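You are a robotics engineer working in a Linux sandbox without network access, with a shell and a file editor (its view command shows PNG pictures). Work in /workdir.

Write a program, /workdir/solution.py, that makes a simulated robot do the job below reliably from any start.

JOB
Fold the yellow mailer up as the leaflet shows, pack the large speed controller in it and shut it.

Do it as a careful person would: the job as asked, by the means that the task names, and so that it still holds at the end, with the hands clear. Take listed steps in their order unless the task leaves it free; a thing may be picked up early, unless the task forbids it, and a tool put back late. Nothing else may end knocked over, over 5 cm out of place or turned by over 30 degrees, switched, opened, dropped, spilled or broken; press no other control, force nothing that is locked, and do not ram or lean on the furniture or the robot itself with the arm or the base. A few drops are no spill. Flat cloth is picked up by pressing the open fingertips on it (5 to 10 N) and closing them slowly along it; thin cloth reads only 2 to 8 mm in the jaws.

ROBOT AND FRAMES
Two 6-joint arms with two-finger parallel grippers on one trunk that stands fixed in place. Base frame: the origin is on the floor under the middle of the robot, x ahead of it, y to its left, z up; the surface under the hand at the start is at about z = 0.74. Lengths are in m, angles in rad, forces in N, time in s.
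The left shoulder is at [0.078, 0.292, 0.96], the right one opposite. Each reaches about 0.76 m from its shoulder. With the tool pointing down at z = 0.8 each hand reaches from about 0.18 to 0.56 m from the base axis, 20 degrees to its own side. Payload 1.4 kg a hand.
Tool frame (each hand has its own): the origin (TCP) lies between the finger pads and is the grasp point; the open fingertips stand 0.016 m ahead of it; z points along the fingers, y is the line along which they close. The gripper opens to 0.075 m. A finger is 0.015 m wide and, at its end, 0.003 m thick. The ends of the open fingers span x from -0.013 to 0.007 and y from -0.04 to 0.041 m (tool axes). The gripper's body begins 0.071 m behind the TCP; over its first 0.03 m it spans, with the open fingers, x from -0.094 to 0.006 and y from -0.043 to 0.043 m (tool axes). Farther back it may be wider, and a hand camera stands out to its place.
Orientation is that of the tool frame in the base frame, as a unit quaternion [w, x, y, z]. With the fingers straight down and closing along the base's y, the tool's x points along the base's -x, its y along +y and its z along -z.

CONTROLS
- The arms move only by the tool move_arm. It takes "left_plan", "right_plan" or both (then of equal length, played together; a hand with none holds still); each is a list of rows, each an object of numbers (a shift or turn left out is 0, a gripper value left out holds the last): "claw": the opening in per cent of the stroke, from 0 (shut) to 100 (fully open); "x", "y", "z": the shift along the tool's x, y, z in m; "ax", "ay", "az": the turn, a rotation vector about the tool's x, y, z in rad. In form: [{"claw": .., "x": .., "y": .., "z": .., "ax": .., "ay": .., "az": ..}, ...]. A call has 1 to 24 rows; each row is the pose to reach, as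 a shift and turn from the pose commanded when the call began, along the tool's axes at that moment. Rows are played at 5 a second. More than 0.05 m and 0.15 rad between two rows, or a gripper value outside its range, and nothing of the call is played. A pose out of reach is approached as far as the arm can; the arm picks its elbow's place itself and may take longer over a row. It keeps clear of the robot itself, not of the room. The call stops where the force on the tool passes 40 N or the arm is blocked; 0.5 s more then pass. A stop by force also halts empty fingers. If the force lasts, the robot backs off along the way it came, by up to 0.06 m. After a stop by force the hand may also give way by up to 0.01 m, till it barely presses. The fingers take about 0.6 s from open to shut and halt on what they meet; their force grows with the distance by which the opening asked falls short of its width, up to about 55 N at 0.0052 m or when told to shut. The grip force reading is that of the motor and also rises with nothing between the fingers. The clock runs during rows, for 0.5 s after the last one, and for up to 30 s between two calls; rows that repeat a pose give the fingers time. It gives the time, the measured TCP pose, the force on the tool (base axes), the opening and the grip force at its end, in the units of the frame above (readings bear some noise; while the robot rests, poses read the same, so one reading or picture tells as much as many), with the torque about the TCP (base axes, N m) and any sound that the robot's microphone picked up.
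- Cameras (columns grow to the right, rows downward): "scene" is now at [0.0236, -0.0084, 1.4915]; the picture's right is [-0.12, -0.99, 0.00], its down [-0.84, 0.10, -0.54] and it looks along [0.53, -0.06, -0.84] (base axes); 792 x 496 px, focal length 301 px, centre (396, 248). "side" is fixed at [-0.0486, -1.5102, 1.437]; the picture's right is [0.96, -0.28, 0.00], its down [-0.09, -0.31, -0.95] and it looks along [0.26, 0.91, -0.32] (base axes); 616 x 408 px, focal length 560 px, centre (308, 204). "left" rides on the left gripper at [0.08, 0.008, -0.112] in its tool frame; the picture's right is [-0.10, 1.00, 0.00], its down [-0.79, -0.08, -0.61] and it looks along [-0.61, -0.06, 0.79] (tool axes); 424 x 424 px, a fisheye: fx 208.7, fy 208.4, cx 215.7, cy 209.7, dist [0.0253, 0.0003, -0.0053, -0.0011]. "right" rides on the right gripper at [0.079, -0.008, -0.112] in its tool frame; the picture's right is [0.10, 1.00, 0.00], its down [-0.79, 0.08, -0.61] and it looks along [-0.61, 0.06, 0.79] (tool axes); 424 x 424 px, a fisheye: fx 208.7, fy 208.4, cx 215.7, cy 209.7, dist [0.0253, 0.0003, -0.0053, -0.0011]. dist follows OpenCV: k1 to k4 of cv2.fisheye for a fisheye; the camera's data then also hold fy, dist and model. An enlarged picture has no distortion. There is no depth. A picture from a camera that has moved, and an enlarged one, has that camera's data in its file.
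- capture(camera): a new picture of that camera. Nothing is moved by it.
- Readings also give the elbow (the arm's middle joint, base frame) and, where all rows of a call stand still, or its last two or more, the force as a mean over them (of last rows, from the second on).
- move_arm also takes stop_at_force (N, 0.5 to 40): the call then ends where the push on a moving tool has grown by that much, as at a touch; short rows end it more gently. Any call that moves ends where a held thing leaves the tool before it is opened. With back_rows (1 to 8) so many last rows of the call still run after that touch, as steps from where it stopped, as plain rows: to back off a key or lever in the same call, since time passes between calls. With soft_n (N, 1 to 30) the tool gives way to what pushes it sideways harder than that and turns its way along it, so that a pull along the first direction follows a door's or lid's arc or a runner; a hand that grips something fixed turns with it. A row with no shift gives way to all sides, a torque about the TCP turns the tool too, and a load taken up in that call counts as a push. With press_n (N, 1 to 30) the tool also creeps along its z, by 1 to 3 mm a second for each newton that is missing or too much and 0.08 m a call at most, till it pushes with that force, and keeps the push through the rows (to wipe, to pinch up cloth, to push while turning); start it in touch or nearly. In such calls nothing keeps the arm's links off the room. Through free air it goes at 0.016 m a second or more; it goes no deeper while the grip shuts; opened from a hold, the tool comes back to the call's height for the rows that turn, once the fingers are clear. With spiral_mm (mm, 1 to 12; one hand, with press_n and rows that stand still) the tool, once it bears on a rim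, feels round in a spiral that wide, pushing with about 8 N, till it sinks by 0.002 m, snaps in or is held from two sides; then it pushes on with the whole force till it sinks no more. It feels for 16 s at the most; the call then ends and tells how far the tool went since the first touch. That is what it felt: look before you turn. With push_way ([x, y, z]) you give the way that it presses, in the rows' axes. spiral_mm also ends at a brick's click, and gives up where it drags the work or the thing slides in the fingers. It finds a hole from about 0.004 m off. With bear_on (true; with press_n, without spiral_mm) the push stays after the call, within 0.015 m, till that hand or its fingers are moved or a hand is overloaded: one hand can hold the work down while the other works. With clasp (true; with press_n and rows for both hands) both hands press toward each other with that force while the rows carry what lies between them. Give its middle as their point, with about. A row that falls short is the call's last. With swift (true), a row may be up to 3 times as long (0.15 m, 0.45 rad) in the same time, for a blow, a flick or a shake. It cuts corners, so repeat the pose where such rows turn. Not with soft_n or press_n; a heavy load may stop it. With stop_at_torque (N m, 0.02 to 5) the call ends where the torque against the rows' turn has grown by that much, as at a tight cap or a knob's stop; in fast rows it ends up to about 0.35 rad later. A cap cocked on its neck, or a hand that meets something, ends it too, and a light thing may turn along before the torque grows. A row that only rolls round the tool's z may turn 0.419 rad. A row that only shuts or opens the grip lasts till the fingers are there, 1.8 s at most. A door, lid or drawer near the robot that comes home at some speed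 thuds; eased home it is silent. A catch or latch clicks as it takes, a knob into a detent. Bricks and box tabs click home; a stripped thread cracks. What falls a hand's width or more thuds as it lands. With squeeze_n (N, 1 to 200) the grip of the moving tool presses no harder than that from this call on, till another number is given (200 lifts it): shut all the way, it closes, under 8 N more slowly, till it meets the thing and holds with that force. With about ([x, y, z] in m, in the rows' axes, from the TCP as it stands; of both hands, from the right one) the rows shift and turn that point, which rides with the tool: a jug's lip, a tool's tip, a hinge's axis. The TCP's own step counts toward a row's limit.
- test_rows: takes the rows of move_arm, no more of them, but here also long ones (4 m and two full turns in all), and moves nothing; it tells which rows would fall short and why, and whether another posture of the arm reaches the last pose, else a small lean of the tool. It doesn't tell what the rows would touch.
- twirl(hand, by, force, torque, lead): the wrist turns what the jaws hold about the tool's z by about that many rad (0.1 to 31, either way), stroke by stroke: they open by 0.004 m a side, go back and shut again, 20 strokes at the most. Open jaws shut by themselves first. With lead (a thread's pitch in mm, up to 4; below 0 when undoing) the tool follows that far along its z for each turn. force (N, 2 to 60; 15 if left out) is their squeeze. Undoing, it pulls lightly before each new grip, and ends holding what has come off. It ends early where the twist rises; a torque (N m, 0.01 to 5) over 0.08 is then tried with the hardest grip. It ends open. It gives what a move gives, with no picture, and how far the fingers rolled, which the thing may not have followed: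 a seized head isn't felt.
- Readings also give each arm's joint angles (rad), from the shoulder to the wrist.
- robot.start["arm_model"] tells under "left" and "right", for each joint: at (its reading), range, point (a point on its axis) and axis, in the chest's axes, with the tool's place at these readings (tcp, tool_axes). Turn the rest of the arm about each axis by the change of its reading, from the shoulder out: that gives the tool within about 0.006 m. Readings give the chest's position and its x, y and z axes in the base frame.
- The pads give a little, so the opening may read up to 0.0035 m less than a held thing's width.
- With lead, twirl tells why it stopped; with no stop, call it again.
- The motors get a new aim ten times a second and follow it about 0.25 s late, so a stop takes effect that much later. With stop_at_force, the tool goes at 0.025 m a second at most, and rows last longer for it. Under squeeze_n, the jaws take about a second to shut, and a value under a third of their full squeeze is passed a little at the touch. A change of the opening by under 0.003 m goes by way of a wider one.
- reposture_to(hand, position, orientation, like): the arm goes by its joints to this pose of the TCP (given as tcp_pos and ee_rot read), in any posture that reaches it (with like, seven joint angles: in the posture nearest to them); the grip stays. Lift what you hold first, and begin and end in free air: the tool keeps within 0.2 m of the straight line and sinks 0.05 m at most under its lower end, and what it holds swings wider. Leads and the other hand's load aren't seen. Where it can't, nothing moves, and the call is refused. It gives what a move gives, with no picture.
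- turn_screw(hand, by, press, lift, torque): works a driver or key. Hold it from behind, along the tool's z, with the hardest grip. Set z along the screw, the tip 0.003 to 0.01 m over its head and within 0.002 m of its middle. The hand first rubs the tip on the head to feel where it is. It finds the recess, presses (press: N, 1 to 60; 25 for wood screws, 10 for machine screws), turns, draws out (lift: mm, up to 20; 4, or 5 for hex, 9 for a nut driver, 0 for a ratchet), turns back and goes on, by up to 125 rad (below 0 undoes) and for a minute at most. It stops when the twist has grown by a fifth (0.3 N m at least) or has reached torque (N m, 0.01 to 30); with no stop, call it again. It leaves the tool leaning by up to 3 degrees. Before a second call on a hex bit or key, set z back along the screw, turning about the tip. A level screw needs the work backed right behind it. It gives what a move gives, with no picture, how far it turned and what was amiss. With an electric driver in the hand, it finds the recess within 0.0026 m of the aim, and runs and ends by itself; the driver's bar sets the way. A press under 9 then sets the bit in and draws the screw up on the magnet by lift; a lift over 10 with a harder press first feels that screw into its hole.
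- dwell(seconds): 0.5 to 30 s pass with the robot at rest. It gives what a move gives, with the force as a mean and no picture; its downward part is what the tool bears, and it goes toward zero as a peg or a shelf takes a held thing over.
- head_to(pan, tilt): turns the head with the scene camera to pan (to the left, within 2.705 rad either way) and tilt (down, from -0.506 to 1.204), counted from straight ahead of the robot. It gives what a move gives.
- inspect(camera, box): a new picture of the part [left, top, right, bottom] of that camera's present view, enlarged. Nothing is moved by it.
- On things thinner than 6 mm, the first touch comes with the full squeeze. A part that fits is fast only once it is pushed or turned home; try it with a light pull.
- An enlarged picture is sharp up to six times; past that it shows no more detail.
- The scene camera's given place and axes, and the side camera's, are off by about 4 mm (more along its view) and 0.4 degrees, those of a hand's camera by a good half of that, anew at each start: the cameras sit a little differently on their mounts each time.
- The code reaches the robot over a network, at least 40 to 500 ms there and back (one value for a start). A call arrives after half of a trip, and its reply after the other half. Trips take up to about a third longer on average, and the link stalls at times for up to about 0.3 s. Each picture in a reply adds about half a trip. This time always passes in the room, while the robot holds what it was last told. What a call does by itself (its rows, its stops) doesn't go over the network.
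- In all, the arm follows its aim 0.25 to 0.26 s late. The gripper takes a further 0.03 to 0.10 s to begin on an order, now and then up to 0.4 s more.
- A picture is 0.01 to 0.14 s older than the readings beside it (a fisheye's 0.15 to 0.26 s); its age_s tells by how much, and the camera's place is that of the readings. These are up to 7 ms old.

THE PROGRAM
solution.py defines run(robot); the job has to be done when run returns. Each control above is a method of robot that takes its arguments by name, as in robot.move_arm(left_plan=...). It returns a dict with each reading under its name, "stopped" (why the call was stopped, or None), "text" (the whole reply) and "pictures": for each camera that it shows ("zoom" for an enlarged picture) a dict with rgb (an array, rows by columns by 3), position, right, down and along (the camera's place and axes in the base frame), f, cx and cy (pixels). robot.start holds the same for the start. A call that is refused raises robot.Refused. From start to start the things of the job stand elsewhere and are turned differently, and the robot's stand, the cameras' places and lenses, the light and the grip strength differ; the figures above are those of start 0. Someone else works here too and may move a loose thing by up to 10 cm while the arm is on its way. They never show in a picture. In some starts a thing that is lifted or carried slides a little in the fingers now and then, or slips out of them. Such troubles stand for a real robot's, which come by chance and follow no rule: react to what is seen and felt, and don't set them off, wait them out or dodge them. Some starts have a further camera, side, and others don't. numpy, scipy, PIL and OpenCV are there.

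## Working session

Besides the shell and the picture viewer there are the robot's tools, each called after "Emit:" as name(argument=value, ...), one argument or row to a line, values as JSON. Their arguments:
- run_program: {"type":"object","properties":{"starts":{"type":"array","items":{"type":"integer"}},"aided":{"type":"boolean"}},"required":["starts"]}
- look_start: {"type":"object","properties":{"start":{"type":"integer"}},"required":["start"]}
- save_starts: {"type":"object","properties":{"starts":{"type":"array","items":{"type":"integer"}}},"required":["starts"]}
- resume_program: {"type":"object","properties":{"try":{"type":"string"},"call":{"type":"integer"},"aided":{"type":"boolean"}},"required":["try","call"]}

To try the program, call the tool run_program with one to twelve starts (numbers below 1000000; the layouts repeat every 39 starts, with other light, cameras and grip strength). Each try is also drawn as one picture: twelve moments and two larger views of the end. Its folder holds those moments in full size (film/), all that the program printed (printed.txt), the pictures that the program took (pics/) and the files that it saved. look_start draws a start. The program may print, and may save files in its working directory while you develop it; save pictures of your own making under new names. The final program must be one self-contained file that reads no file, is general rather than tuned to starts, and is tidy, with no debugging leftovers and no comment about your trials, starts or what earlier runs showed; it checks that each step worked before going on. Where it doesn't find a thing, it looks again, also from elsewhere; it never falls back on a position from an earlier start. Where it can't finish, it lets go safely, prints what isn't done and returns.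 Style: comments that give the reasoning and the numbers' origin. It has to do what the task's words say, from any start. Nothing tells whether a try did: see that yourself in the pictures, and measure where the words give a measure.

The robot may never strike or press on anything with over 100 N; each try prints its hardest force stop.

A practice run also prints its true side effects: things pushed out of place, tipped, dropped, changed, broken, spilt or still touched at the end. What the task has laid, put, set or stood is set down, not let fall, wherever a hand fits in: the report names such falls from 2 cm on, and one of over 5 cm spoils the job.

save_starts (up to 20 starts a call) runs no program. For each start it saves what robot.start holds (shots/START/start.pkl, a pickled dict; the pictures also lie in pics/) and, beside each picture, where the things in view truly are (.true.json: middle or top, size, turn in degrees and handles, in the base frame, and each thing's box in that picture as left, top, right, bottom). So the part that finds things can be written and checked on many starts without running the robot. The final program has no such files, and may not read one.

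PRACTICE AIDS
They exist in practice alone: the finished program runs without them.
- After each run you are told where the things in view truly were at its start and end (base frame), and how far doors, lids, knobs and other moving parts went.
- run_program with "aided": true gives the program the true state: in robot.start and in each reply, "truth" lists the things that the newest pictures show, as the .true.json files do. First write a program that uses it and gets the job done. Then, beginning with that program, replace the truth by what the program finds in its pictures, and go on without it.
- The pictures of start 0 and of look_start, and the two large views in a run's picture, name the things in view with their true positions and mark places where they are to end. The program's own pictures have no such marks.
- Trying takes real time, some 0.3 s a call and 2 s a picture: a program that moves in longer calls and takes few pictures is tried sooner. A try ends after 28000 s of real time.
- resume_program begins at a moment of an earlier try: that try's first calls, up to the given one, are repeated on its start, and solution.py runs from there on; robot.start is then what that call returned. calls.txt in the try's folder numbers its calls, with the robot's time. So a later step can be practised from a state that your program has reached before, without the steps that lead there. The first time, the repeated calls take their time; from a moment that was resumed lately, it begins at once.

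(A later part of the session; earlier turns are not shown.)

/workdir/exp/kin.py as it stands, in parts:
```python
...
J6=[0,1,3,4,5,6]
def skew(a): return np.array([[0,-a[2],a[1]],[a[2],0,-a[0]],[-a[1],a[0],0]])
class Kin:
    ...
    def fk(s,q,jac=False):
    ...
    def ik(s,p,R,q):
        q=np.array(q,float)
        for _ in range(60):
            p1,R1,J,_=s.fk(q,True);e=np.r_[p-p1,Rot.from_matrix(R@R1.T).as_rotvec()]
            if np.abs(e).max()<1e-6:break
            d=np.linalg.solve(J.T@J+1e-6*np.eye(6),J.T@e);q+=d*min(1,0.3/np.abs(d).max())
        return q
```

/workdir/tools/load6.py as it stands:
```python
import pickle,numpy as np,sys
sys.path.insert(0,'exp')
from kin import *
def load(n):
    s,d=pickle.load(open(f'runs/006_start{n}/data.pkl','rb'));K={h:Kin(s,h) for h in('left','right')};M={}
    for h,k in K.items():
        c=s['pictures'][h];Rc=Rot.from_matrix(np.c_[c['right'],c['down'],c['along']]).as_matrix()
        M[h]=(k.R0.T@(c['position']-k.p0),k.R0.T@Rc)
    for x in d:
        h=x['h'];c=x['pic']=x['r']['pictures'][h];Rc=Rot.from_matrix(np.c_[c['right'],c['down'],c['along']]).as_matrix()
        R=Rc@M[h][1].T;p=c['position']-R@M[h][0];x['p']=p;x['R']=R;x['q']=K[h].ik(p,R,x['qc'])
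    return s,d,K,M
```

View /workdir/view/a.png

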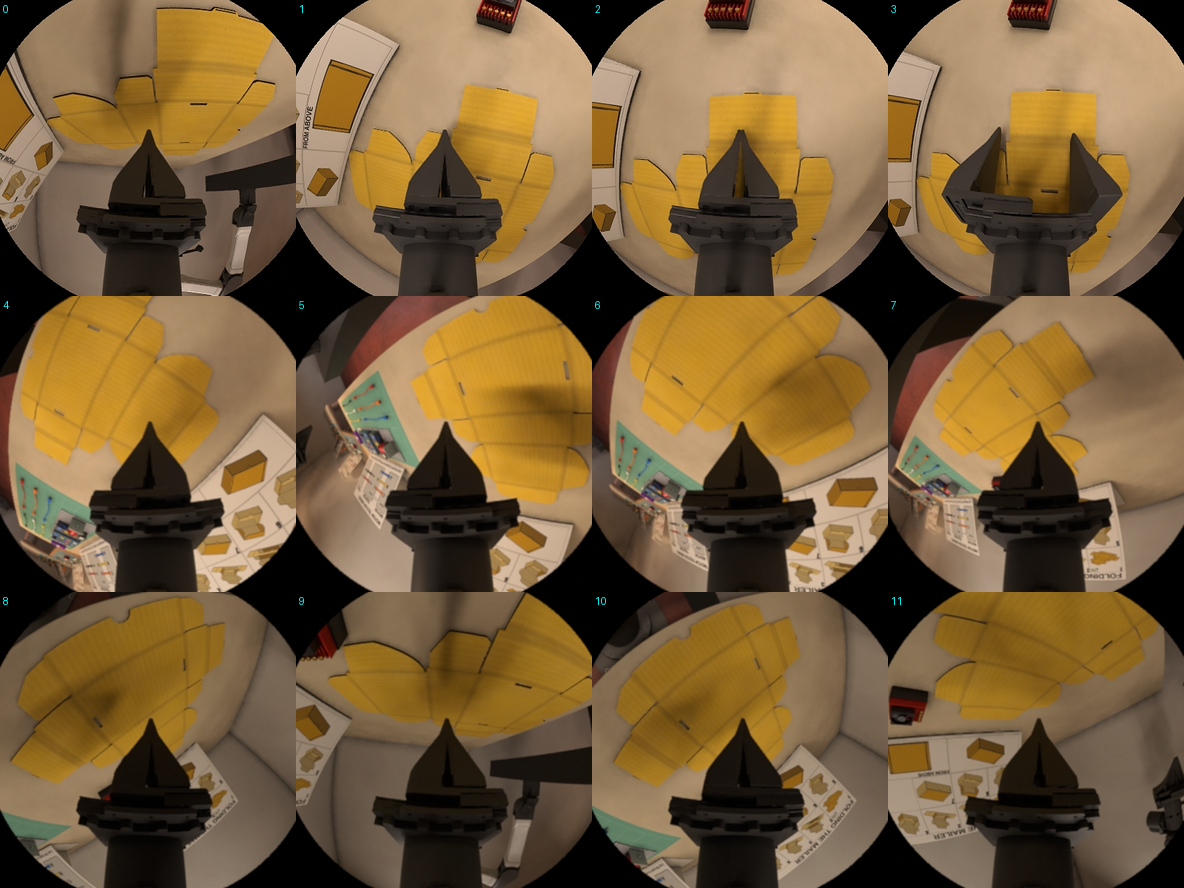

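```bash
cd /workdir; cat > exp/vis0.py <<'E'
import numpy as np, cv2
from scipy.ndimage import map_coordinates, gaussian_filter1d
from scipy.optimize import least_squares
from scipy.spatial.transform import Rotation as Rot
HALF=[(0,-93.7),(5.3,-95),(9.3,-99),(10.7,-104.4),(80,-104.4),(80,-102.8),(102.5,-100.8),(126.9,-86.9),(126.9,-58.7),(123.2,-55),(80,-55),(80,-51.5),(83.3,-51.5),(89,-52.9),(136.3,-52.9),(136.3,-48.6),(143.1,-48.6),(193.7,-45.7),(193.7,-10.5),(196.2,-8.5),(196.2,8.5),(193.7,10.5),(193.7,45.7),(143.1,48.6),(136.3,48.6),(136.3,52.9),(89,52.9),(83.3,51.5),(80,51.5),(80,55),(123.2,55),(126.9,58.7),(126.9,86.9),(102.5,100.8),(80,102.8),(80,104.4),(72.4,104.4),(72.4,108),(80,109),(87,112.3),(94,117.6),(101.5,125.8),(109.3,136.9),(115.8,149.3),(115.8,182.5),(72.4,198),(72.4,204.3),(67.3,204.3),(67.3,229.5),(65.5,238),(60.7,245.3),(53.8,249.9),(45.2,251.5)]
OUT=np.array(HALF+[(-x,y) for x,y in HALF[:0:-1]])
def samples(step=3):
    P=[];N=[]
    for a,b in zip(OUT,np.roll(OUT,-1,0)):
        L=np.linalg.norm(b-a)
        if L<6: continue
        t=(b-a)/L;n=np.array([t[1],-t[0]])
        for s in np.linspace(2.5,L-2.5,max(1,int(L/step))):
            p=a+s*t
            if abs(p[0])>190 and abs(p[1])<13: continue
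            if all(cv2.pointPolygonTest(OUT.astype('f4'),tuple(p+n*d),False)<0 for d in(1,3,6,9)): P.append(p);N.append(n)
    return np.c_[P,np.zeros(len(P))]/1000,np.c_[N,np.zeros(len(N))]
SP,SN=samples()
def proj(c,P,pos,R):
    X=(P-pos)@R
    if c.get('model')=='fisheye':
        r=np.hypot(X[:,0],X[:,1])+1e-12;th=np.arctan2(r,X[:,2]);k=c['dist'];t2=th*th
        td=th*(1+t2*(k[0]+t2*(k[1]+t2*(k[2]+t2*k[3]))))
        return np.c_[c['cx']+c['f']*td*X[:,0]/r,c['cy']+c['fy']*td*X[:,1]/r]-0.5
    return np.c_[c['cx']+c['f']*X[:,0]/X[:,2],c['cy']+c['f']*X[:,1]/X[:,2]]-0.5
def campose(c): return np.array(c['position']),Rot.from_matrix(np.c_[c['right'],c['down'],c['along']]).as_matrix()
def sat(rgb):
    f=cv2.GaussianBlur(rgb.astype('f4'),(0,0),0.7);return (f[...,1]-f[...,2])/(f[...,0]+8)
def edges(c,P,N,pos,R,reach):
    uv=proj(c,P,pos,R);T=np.cross(N,[0,0,1]);t=proj(c,P+T*1e-4,pos,R)-uv;n=np.c_[t[:,1],-t[:,0]];n/=np.linalg.norm(n,axis=1)[:,None]
    n*=np.sign(np.sum(n*(proj(c,P+N*1e-4,pos,R)-uv),1))[:,None]
    s=np.arange(-reach-4,reach+4.01,0.5);X=uv[:,None]+s[None,:,None]*n[:,None]
    f=c['rgb'].astype('f4');col=cv2.remap(f,X[...,0].astype('f4'),X[...,1].astype('f4'),cv2.INTER_LINEAR)
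    Y=col[...,1]-c['k']*col[...,2];S=Y/(col[...,0]+8)
    g=-gaussian_filter1d(Y,2,axis=1,order=1);g[:,:8]=0;g[:,-8:]=0
    g*=(np.roll(S,7,1)>0.25)&(np.roll(S,-7,1)<0.15)&(np.roll(col[...,0],-7,1)>0.5*np.roll(col[...,0],7,1))
    i=g.argmax(1);a=np.arange(len(i));g0=-gaussian_filter1d(Y,2,axis=1,order=1);ok=(g[a,i]>2)&(g0[a,i]>=g0[a,i-1])&(g0[a,i]>=g0[a,i+1])
    d=0.5*(g0[a,i-1]-g0[a,i+1])/(g0[a,i-1]-2*g0[a,i]+g0[a,i+1]-1e-9)
    return ok,uv+(s[i]+0.5*np.clip(d,-1,1))[:,None]*n,n
def fitcam(c,P,N,pos,R):
    f=c['rgb'].astype('f4');rt=f[...,1]/(f[...,2]+1);m=(f[...,0]>90)&(rt<1.6);c['k']=np.median(rt[m])
    for reach in(25,14,7,3,3):
        ok,uv,n=edges(c,P,N,pos,R,reach)
        def res(x): return np.r_[np.sum((proj(c,P[ok],pos+x[:3],Rot.from_rotvec(x[3:6]).as_matrix()@R)-uv[ok])*n[ok],1),x[:3]*reach*5,x[3:6]*reach]
        o=least_squares(res,np.zeros(6),loss='cauchy',f_scale=reach/8);x=o.x
        pos=pos+x[:3];R=Rot.from_rotvec(x[3:6]).as_matrix()@R
    r=o.fun[:-6]
    return pos,R,(np.abs(r)<1).sum(),np.median(np.abs(r)),(P[ok],uv[ok],n[ok])
E
cat > tools/cal6.py <<'E'
import sys,json;sys.path.insert(0,'tools')
from load6 import *
from vis0 import *
import glob
np.set_printoptions(precision=1,suppress=True,linewidth=220)
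out={}
for n,sl in((15,slice(0,36)),(15,slice(36,72)),(28,slice(0,36)),(32,slice(0,36))):
    s,d,K,M=load(n);d=d[sl]
    m=[t for t in s['truth'] if t['name']=='yellow mailer'][0];Rb=Rot.from_euler('z',m['yaw'],degrees=True).as_matrix()
    P=SP@Rb.T+[*m['centre'][:2],0.743];N=SN@Rb.T;rows=[];dp=np.zeros(3);dR=np.eye(3)
    for x in d:
        p0,R0=campose(x['pic']);p,R,cnt,med,obs=fitcam(x['pic'],P,N,p0,R0)
        if n==15 and sl.start==0: print(cnt,'%.2f'%med,(p-p0)*1000,np.degrees(Rot.from_matrix(R@R0.T).as_rotvec()))
        rows.append(dict(q=x['q'],qc=x['qc'],p=p,R=R,cnt=cnt,med=med,obs=obs,pic={k:v for k,v in x['pic'].items() if k!='rgb'}))
    out[n,x['h']]=(K[x['h']],M[x['h']],rows)
pickle.dump(out,open('exp/cal6.pkl','wb'))
E
time python3 tools/cal6.py
```

```text
297 0.10 [4.6 3.7 2.8] [-0.8 -0.3 -1.4]
292 0.15 [10.8  3.7 -1.5] [-1.4  1.2 -1.3]
326 0.14 [3.7 6.2 2.2] [ 0.4  1.4 -2.5]
293 0.07 [ 6.8  2.3 -2.3] [ 0.4  1.5 -1.6]
271 0.14 [ 5.9 -1.  -0.8] [ 0.1  1.3 -2.2]
220 0.08 [ 7.5  3.6 -0.8] [ 0.2  0.3 -2. ]
308 0.08 [ 9.   2.2 -2.4] [-0.4  1.6 -1.5]
315 0.12 [6.7 2.2 0.4] [ 0.2  0.8 -2.2]
357 0.10 [4.2 1.1 0.1] [ 0.2  0.6 -2. ]
221 0.11 [ 8.2  6.  -0.9] [-0.7 -0.5 -1.5]
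264 0.13 [ 6.9  8.4 -0.6] [-1.  -0.  -1.7]
317 0.11 [3.4 4.  0.6] [-0.   0.2 -1.9]
342 0.12 [ 7.8  1.9 -3.5] [-0.8  1.5 -0.9]
253 0.17 [5.8 7.  0.7] [-1.6  1.2 -1.9]
252 0.16 [5.5 8.3 0.7] [-0.5  1.9 -2.2]
216 0.12 [6.7 7.5 0.1] [ 0.   2.4 -1.3]
340 0.13 [5.3 3.4 0.5] [-0.7  0.5 -1.5]
259 0.13 [5.4 8.4 1.6] [-1.4  0.3 -2.2]
224 0.13 [ 8.3  4.7 -0.7] [ 0.3  2.  -1.5]
273 0.18 [7.8 5.7 0.1] [-0.1  1.1 -2.2]
310 0.15 [5.7 4.7 2.1] [-0.9  1.2 -2.2]
296 0.09 [7.3 6.2 0.3] [ 0.6  1.7 -2. ]
346 0.12 [ 5.4 -0.9  1.7] [-0.7 -0.1 -1.2]
201 0.13 [ 3.5 10.4  0.6] [-0.5  0.6 -2.5]
270 0.14 [4.8 4.7 1. ] [-1.  -0.3 -1.4]
227 0.11 [5.  5.2 0.5] [ 0.1  0.6 -1.8]
254 0.10 [ 5.   2.6 -0.3] [ 0.2  0.5 -1.6]
328 0.11 [ 6.5 -1.6 -1.6] [-0.7  0.9 -2.2]
345 0.13 [7.4 4.  1.2] [-1.   0.7 -2.2]
296 0.15 [8.3 7.2 0. ] [-1.3  0.2 -1.3]
194 0.12 [ 1.7  7.7 -0.2] [ 0.5  0.6 -2.5]
254 0.13 [9.7 2.  0. ] [-1.1 -0.  -1.1]
327 0.14 [5.3 4.5 1.4] [-0.6  1.3 -2.5]
306 0.10 [ 8.7  4.2 -1.1] [-0.5  0.5 -1.5]
271 0.15 [7.5 5.8 1.6] [-1.6  0.6 -1.9]
368 0.10 [ 5.  -0.2  1.1] [-1.   0.3 -1.4]
real	0m5.282s
user	0m5.131s
sys	0m0.227s
```

```bash
cd /workdir; cat > tools/cal6b.py <<'E'
import sys,json;sys.path.insert(0,'tools')
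from load6 import *
from vis0 import *
from PIL import Image,ImageDraw
np.set_printoptions(precision=1,suppress=True,linewidth=220)
out=pickle.load(open('exp/cal6.pkl','rb'))
def grav(k,q):
    p,R,J,P=k.fk(q,True);A=J[3:].T
    ms=[(1.5,(P[1]+P[2])/2,1),(1.0,(P[2]+P[3])/2,2),(0.45,P[4],3),(0.4,p+R@[-.044,0,-.17],4),(0.7,p+R@[-.044,0,-.09],5)]
    return np.array([sum(A[j]@np.cross(c-P[j],[0,0,-9.81*m]) for m,c,l in ms if l>=j) for j in range(6)])
im=Image.new('RGB',(6*250,4*200),'white');D=ImageDraw.Draw(im)
for ri,(key,(k,M,rows)) in enumerate(out.items()):
    rows=[r for r in rows if r['cnt']>100 and r['med']<0.3]
    G=np.array([grav(k,r['q']) for r in rows]);E=np.array([r['qc']-r['q'] for r in rows]);S=np.clip(E/[.004,.02,.015,.02,.018,.016],-1,1)
    def res(x,mode):
        o=[]
        for r,g,s in zip(rows,G,S):
            dq=x[9:15].copy()
            if mode>0: dq+=x[15:21]*g
            if mode>1: dq+=x[21:27]*np.tanh(g/0.05)
            if mode>2: dq+=x[27:33]*s
            p,R=k.fk(r['q']+dq);p=p+x[6:9]
            Rt=r['R']@(Rot.from_rotvec(x[3:6]).as_matrix()@M[1]).T;pt=r['p']-Rt@(M[0]+x[:3])
            o+=[*(pt-p)*1000,*Rot.from_matrix(Rt@R.T).as_rotvec()*150]
        return np.r_[o,x[:3]*100,x[3:6]*50,x[6:9]*300,x[9:]*10]
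    print(key,len(rows))
    for mode in range(4):
        o=least_squares(res,np.zeros(33),args=(mode,),loss='soft_l1');r=o.fun[:-33].reshape(-1,6)
        print(' mode',mode,'rms',np.round(np.sqrt((r**2).mean(0)),2).tolist())
    x=o.x;print('  mount',x[:6]*1000,'base',x[6:9]*1000,'\n  off',x[9:15]*1000,'comp',x[15:21]*1000,'\n  gsign',x[21:27]*1000,'dir',x[27:]*1000)
    for r,g,s in zip(rows,G,S):
        Rt=r['R']@(Rot.from_rotvec(x[3:6]).as_matrix()@M[1]).T;pt=r['p']-Rt@(M[0]+x[:3])-x[6:9]
        dq=k.ik(pt,Rt,r['q'])-r['q']-x[9:15]
        for j in range(6):
            v=(g[j]/np.abs(G[:,j]).max()) if j in(1,2,3,4) else r['q'][j]/2
            X=j*250+125+v*110;Y=ri*200+100-dq[j]*2500;D.ellipse([X-2,Y-2,X+2,Y+2],fill='red' if s[j]>0 else 'blue')
    for j in range(6): D.rectangle([j*250,ri*200,j*250+250,ri*200+200],outline='black');D.line([j*250,ri*200+100,j*250+250,ri*200+100],fill='gray');D.line([j*250+125,ri*200,j*250+125,ri*200+200],fill='gray')
im.save('view/a.png')
E
time python3 tools/cal6b.py
```

```text
(15, 'left') 36
 mode 0 rms [1.29, 1.22, 1.3, 0.8, 1.08, 0.79]
 mode 1 rms [1.22, 1.24, 1.21, 0.7, 0.77, 0.78]
 mode 2 rms [1.24, 1.22, 1.21, 0.71, 0.78, 0.78]
 mode 3 rms [0.65, 0.65, 1.01, 0.61, 0.52, 0.43]
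  mount [-2.2 -0.1 -0.2  0.2  3.6  0.9] base [7.3 1.1 2.4] 
  off [ -6.3  -3.6   7.1  -4.5 -25.1 -35.2] comp [-0.   0.4  1.   7.   7.5 -0.5] 
  gsign [ 0.  -3.6  7.1  2.1 -0.4 -9.5] dir [-3.8 -2.4 -0.8 -4.4 -3.7 -3.8]
(15, 'right') 35
 mode 0 rms [1.03, 0.73, 1.09, 1.03, 0.93, 0.83]
 mode 1 rms [0.98, 0.73, 1.01, 0.86, 0.77, 0.81]
 mode 2 rms [0.99, 0.72, 1.01, 0.86, 0.77, 0.8]
 mode 3 rms [0.67, 0.6, 0.9, 0.6, 0.49, 0.44]
  mount [-1.6  0.4  1.5 -1.1 -3.1  2.4] base [-20.8   0.1   3.6] 
  off [-18.    9.  -10.7 -45.5 -25.6  70.6] comp [ 0.  -1.7  6.3 -1.1 13.9  0.6] 
  gsign [  0.    9.  -10.7 -39.2  -0.2  12.7] dir [-2.9 -1.4 -1.4 -3.6 -4.  -4.7]
(28, 'left') 36
 mode 0 rms [2.62, 1.52, 2.38, 1.39, 2.15, 1.47]
 mode 1 rms [2.18, 1.36, 2.27, 1.24, 1.67, 1.44]
 mode 2 rms [2.2, 1.3, 2.26, 1.23, 1.68, 1.43]
 mode 3 rms [2.13, 1.11, 2.31, 0.86, 1.22, 0.67]
  mount [ 0.7  0.5 -1.   3.9  0.2  1.5] base [ 9.9  0.2 -2.7] 
  off [ -8.4 -10.3   0.2  42.5  -8.2 -13.4] comp [-0.   1.4 -0.2 17.6 25.1 -0.4] 
  gsign [ -0.  -10.3   0.2   0.3  -1.4  -8.3] dir [ -2.8  -3.   -0.3  -5.8  -5.3 -10.4]
(32, 'left') 36
 mode 0 rms [1.24, 1.12, 1.16, 0.83, 1.45, 0.97]
 mode 1 rms [1.11, 1.09, 1.01, 0.68, 0.99, 0.94]
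 mode 2 rms [1.1, 1.06, 1.03, 0.68, 0.99, 0.93]
 mode 3 rms [0.78, 0.64, 0.71, 0.45, 0.56, 0.44]
  mount [ 3.4 -0.4 -1.5 -3.9  4.8  1.4] base [ 0.5 -5.  -2.1] 
  off [  6.2  -7.3  -3.8  -1.3  39.  -14.1] comp [-0.   0.7  2.  14.1 19.6  0. ] 
  gsign [-0.  -7.3 -3.8  2.3 -1.2  0.5] dir [-2.9 -2.   0.7 -3.6 -4.  -6.3]
real	0m32.286s
user	0m32.061s
sys	0m0.087s
```

View /workdir/view/a.png

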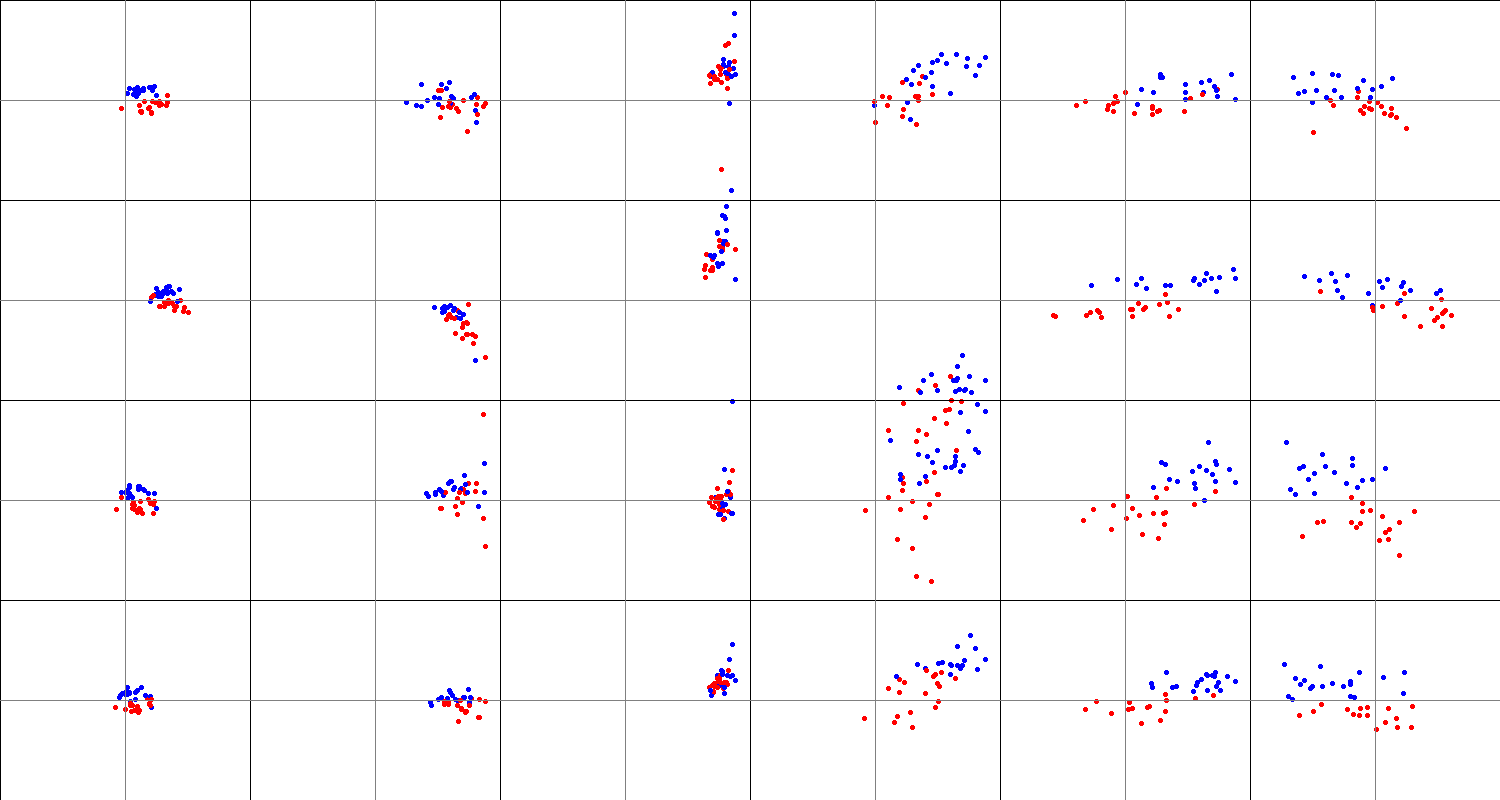

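```bash
cd /workdir; cat > tools/cal6c.py <<'E'
import sys,json;sys.path.insert(0,'tools')
from load6 import *
np.set_printoptions(precision=1,suppress=True,linewidth=220)
out=pickle.load(open('exp/cal6.pkl','rb'))
def grav(k,q):
    p,R,J,P=k.fk(q,True);A=J[3:].T
    ms=[(1.5,(P[1]+P[2])/2,1),(1.0,(P[2]+P[3])/2,2),(0.45,P[4],3),(0.4,p+R@[-.044,0,-.17],4),(0.7,p+R@[-.044,0,-.09],5)]
    return np.array([sum(A[j]@np.cross(c-P[j],[0,0,-9.81*m]) for m,c,l in ms if l>=j) for j in range(6)])
KP=np.array([80,80,80,10,10,10])
for key,(k,M,rows) in out.items():
    rows=[r for r in rows if r['cnt']>100 and r['med']<0.3]
    F={};Y=[];Js=[]
    for r in rows:
        q=r['q'];g=grav(k,q);e=r['qc']-q;tau=-g+KP*e
        p,R,J,P=k.fk(q,True);Rt=r['R']@M[1].T;pt=r['p']-Rt@M[0]
        Y.append(np.r_[pt-p,Rot.from_matrix(Rt@R.T).as_rotvec()])
        f=dict(mount=np.block([[R*.0025,skew(R@M[0])@R*.004],[0*R,R*.004]]),off=J*.03,blank=np.r_[np.eye(3),np.zeros((3,3))]*.0005,
          yaw=np.r_[np.cross([0,0,1],p-[.38,.1,0]),0,0,1][:,None]*.005,
          base=np.r_[np.eye(3),np.zeros((3,3))]*.01,tau=J*tau*[.002,.002,.002,.02,.02,.02],back=J*np.tanh(tau/[.2,.2,.2,.05,.05,.05])*.005,
          g=J*g*[.002,.002,.002,.02,.02,.02],e=J*e*.3,gain=J*(q-[0,.6,1.5,.5,1.57,0])*.02,sin=np.c_[J*np.sin(q),J*np.cos(q)]*.02,sin2=np.c_[J*np.sin(2*q),J*np.cos(2*q)]*.005,
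          link=np.r_[np.c_[P[2]-P[1],P[3]-P[2]]*.01,np.zeros((3,2))],tilt=np.r_[-skew(p-P[0]),np.eye(3)]*.01)
        for n in f: F.setdefault(n,[]).append(f[n])
    W=np.tile([1000]*3+[150]*3,len(rows))/0.5;Y=np.concatenate(Y)*W
    print(key)
    for use in(['tau'],['tau','back'],['tau','back','base'],['tau','back','gain'],['tau','back','sin'],['tau','back','link','tilt'],['g','e','back','sin'],['tau','back','sin','sin2'],['g','e','back','sin','sin2','base','link','tilt']):
        names=['mount','off','blank','yaw']+use;A=np.hstack([np.vstack(F[n]) for n in names])*W[:,None]
        C=np.eye(len(Y))+A@A.T;x=A.T@np.linalg.solve(C,Y);r=(Y-A@x).reshape(-1,6)*.5
        print('  ',use,np.round(np.sqrt((r**2).mean(0)),2).tolist(),'nll %.0f'%(Y@np.linalg.solve(C,Y)+np.linalg.slogdet(C)[1]))
        if use==['tau','back','sin','sin2']: print('      tau',x[16:22]*[2,2,2,20,20,20],'back',x[22:28]*5,'sin',x[28:40]*20,x[40:]*5,'mount',x[:3]*2.5)
E
time python3 tools/cal6c.py
```

```text
(15, 'left')
   ['tau'] [0.77, 0.86, 1.0, 0.64, 0.54, 0.46] nll 677
   ['tau', 'back'] [0.7, 0.81, 0.98, 0.6, 0.51, 0.46] nll 625
   ['tau', 'back', 'base'] [0.69, 0.66, 0.97, 0.61, 0.55, 0.44] nll 536
   ['tau', 'back', 'gain'] [0.74, 0.73, 0.95, 0.59, 0.49, 0.56] nll 613
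   ['tau', 'back', 'sin'] [0.7, 0.68, 0.95, 0.56, 0.48, 0.57] nll 601
   ['tau', 'back', 'link', 'tilt'] [0.66, 0.71, 0.41, 0.34, 0.55, 0.33] nll 425
   ['g', 'e', 'back', 'sin'] [0.69, 0.68, 0.94, 0.58, 0.46, 0.57] nll 605
   ['tau', 'back', 'sin', 'sin2'] [0.63, 0.65, 0.94, 0.56, 0.47, 0.56] nll 586
      tau [ -0.8  -1.1  -0.2 -13.7  -5.7  -2.7] back [-3.1 -0.2  0.6  0.4 -3.  -3. ] sin [-10.4  -2.1  19.7  -5.4   3.   -3.2   2.9 -10.5 -18.9   2.8  -4.8  -3.5] [ 1.  -5.1  6.7  5.   2.   0.4  0.6  1.1  0.5 -5.4 -1.6  4.1] mount [-2.3 -0.3 -0.6]
   ['g', 'e', 'back', 'sin', 'sin2', 'base', 'link', 'tilt'] [0.5, 0.51, 0.37, 0.34, 0.4, 0.26] nll 374
(15, 'right')
   ['tau'] [0.95, 0.81, 0.94, 0.72, 0.67, 0.53] nll 920
   ['tau', 'back'] [0.91, 0.81, 0.94, 0.72, 0.67, 0.53] nll 916
   ['tau', 'back', 'base'] [0.61, 0.62, 0.96, 0.66, 0.55, 0.45] nll 525
   ['tau', 'back', 'gain'] [0.69, 0.65, 0.99, 0.81, 0.7, 0.47] nll 768
   ['tau', 'back', 'sin'] [0.69, 0.65, 0.84, 0.78, 0.71, 0.47] nll 732
   ['tau', 'back', 'link', 'tilt'] [0.73, 0.79, 0.9, 0.65, 0.51, 0.37] nll 627
   ['g', 'e', 'back', 'sin'] [0.71, 0.66, 0.8, 0.67, 0.61, 0.46] nll 676
   ['tau', 'back', 'sin', 'sin2'] [0.67, 0.63, 0.79, 0.77, 0.69, 0.47] nll 717
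      tau [ -1.5  -0.9  -0.8  -7.7 -19.6   0.3] back [-2.3  1.4 -0.8 -3.7 -0.2 -2.2] sin [ 13.   -9.   19.1 -11.5   3.9  -1.   -3.1  13.8   1.  -25.7   1.4  11.8] [ 1.5  4.9  9.8 -0.5 -1.6 -4.1 -1.1  0.3  3.7  4.8 -3.5 -3.6] mount [-1.5 -0.4  0.8]
   ['g', 'e', 'back', 'sin', 'sin2', 'base', 'link', 'tilt'] [0.49, 0.5, 0.44, 0.35, 0.34, 0.27] nll 382
(28, 'left')
   ['tau'] [2.07, 1.36, 2.19, 0.91, 1.35, 0.67] nll 2255
   ['tau', 'back'] [2.06, 1.26, 2.2, 0.89, 1.33, 0.69] nll 2213
   ['tau', 'back', 'base'] [2.09, 1.13, 2.19, 0.86, 1.31, 0.67] nll 2072
   ['tau', 'back', 'gain'] [2.0, 1.1, 2.23, 0.85, 1.35, 0.8] nll 2150
   ['tau', 'back', 'sin'] [1.98, 1.02, 1.74, 0.81, 1.19, 0.91] nll 1810
   ['tau', 'back', 'link', 'tilt'] [2.04, 1.28, 2.11, 0.88, 1.34, 0.63] nll 2132
   ['g', 'e', 'back', 'sin'] [1.96, 1.01, 1.75, 0.8, 1.19, 0.9] nll 1815
   ['tau', 'back', 'sin', 'sin2'] [1.62, 0.97, 1.23, 0.75, 1.05, 0.9] nll 1453
      tau [ -2.2  -1.   -1.5 -26.2 -16.1 -13.5] back [-1.8 -0.7 -0.8  2.8 -4.  -5.8] sin [-10.1 -16.5 -77.6 -17.   -1.1   0.6   0.5  -9.3  59.   16.  -11.6   5.8] [ -0.8  -3.5 -40.4   9.2   1.5  -4.1   1.5  -1.6 -15.9 -14.    1.8  -1.1] mount [ 0.7  0.2 -2.1]
   ['g', 'e', 'back', 'sin', 'sin2', 'base', 'link', 'tilt'] [1.61, 0.91, 1.06, 0.75, 1.0, 0.65] nll 1284
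(32, 'left')
   ['tau'] [0.82, 0.77, 0.71, 0.48, 0.54, 0.44] nll 513
   ['tau', 'back'] [0.74, 0.69, 0.73, 0.47, 0.5, 0.44] nll 472
   ['tau', 'back', 'base'] [0.72, 0.61, 0.72, 0.46, 0.51, 0.43] nll 445
   ['tau', 'back', 'gain'] [0.74, 0.6, 0.72, 0.47, 0.48, 0.49] nll 479
   ['tau', 'back', 'sin'] [0.74, 0.59, 0.7, 0.46, 0.48, 0.49] nll 485
   ['tau', 'back', 'link', 'tilt'] [0.74, 0.66, 0.69, 0.44, 0.51, 0.41] nll 462
   ['g', 'e', 'back', 'sin'] [0.72, 0.58, 0.69, 0.46, 0.48, 0.49] nll 492
   ['tau', 'back', 'sin', 'sin2'] [0.7, 0.58, 0.69, 0.45, 0.47, 0.49] nll 483
      tau [ -1.5  -0.9   0.2 -15.6 -13.3 -24.1] back [-2.1 -0.2  0.3 -3.3 -2.8 -1.6] sin [ -5.  -10.1   4.3  -4.6   5.    3.7   6.8  -2.9  -9.9   3.7  -3.2  -1.8] [-0.3 -2.6  3.6  2.  -0.2 -2.3  0.6 -2.4  0.4 -8.5  2.5 -0.2] mount [ 3.2 -0.8 -2.1]
   ['g', 'e', 'back', 'sin', 'sin2', 'base', 'link', 'tilt'] [0.69, 0.52, 0.63, 0.41, 0.48, 0.39] nll 471
real	0m0.507s
user	0m0.829s
sys	0m0.040s
```

```bash
cd /workdir; python3 - <<'E'
import sys,pickle;sys.path.insert(0,'exp')
from kin import *
from scipy.optimize import least_squares
np.set_printoptions(precision=2,suppress=True,linewidth=220)
st=pickle.load(open('shots/15/start.pkl','rb'));L=pickle.load(open('runs/005_start15/log.pkl','rb'))
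k=Kin(st,'left');D=[]
for l in L:
    r=l['r'];q=np.array(r['left_joint angles'])[J6];p,R,J,_=k.fk(q,True)
    qc=k.ik(*l['cmd']['left'],q);D.append((J,qc-q,np.array(r['left_contact_force'])))
sys.path.insert(0,'tools')
from load6 import load
import re
s,d,K,M=load(15);F=[eval(re.search(r'F (\[.*?\])',l).group(1)) for l in open('runs/006_start15/printed.txt') if l[0]=='l'][1:37]
for x,f in zip(d[:36],F): D.append((k.fk(x['q'],True)[2],x['qc']-x['q'],np.array(f)))
def res(x):
    o=[]
    for J,e,F in D:
        tau=x[:6]*e+x[6:12];w=np.linalg.solve(J@J.T+np.diag([x[12]**2]*3+[x[13]**2]*3),J@tau);o+=list(-w[:3]-F)
    return np.r_[o,x[6:12]]
o=least_squares(res,[80,80,80,10,10,10,0,0,0,0,0,0,.05,.05]);print(o.x,o.fun.std())
E
```

```text
[24.38 24.33 20.15  1.9  -2.99  1.76  0.19 -0.19 -0.18 -0.15 -0.07 -0.21  0.02  0.  ] 0.7104667105403931
```

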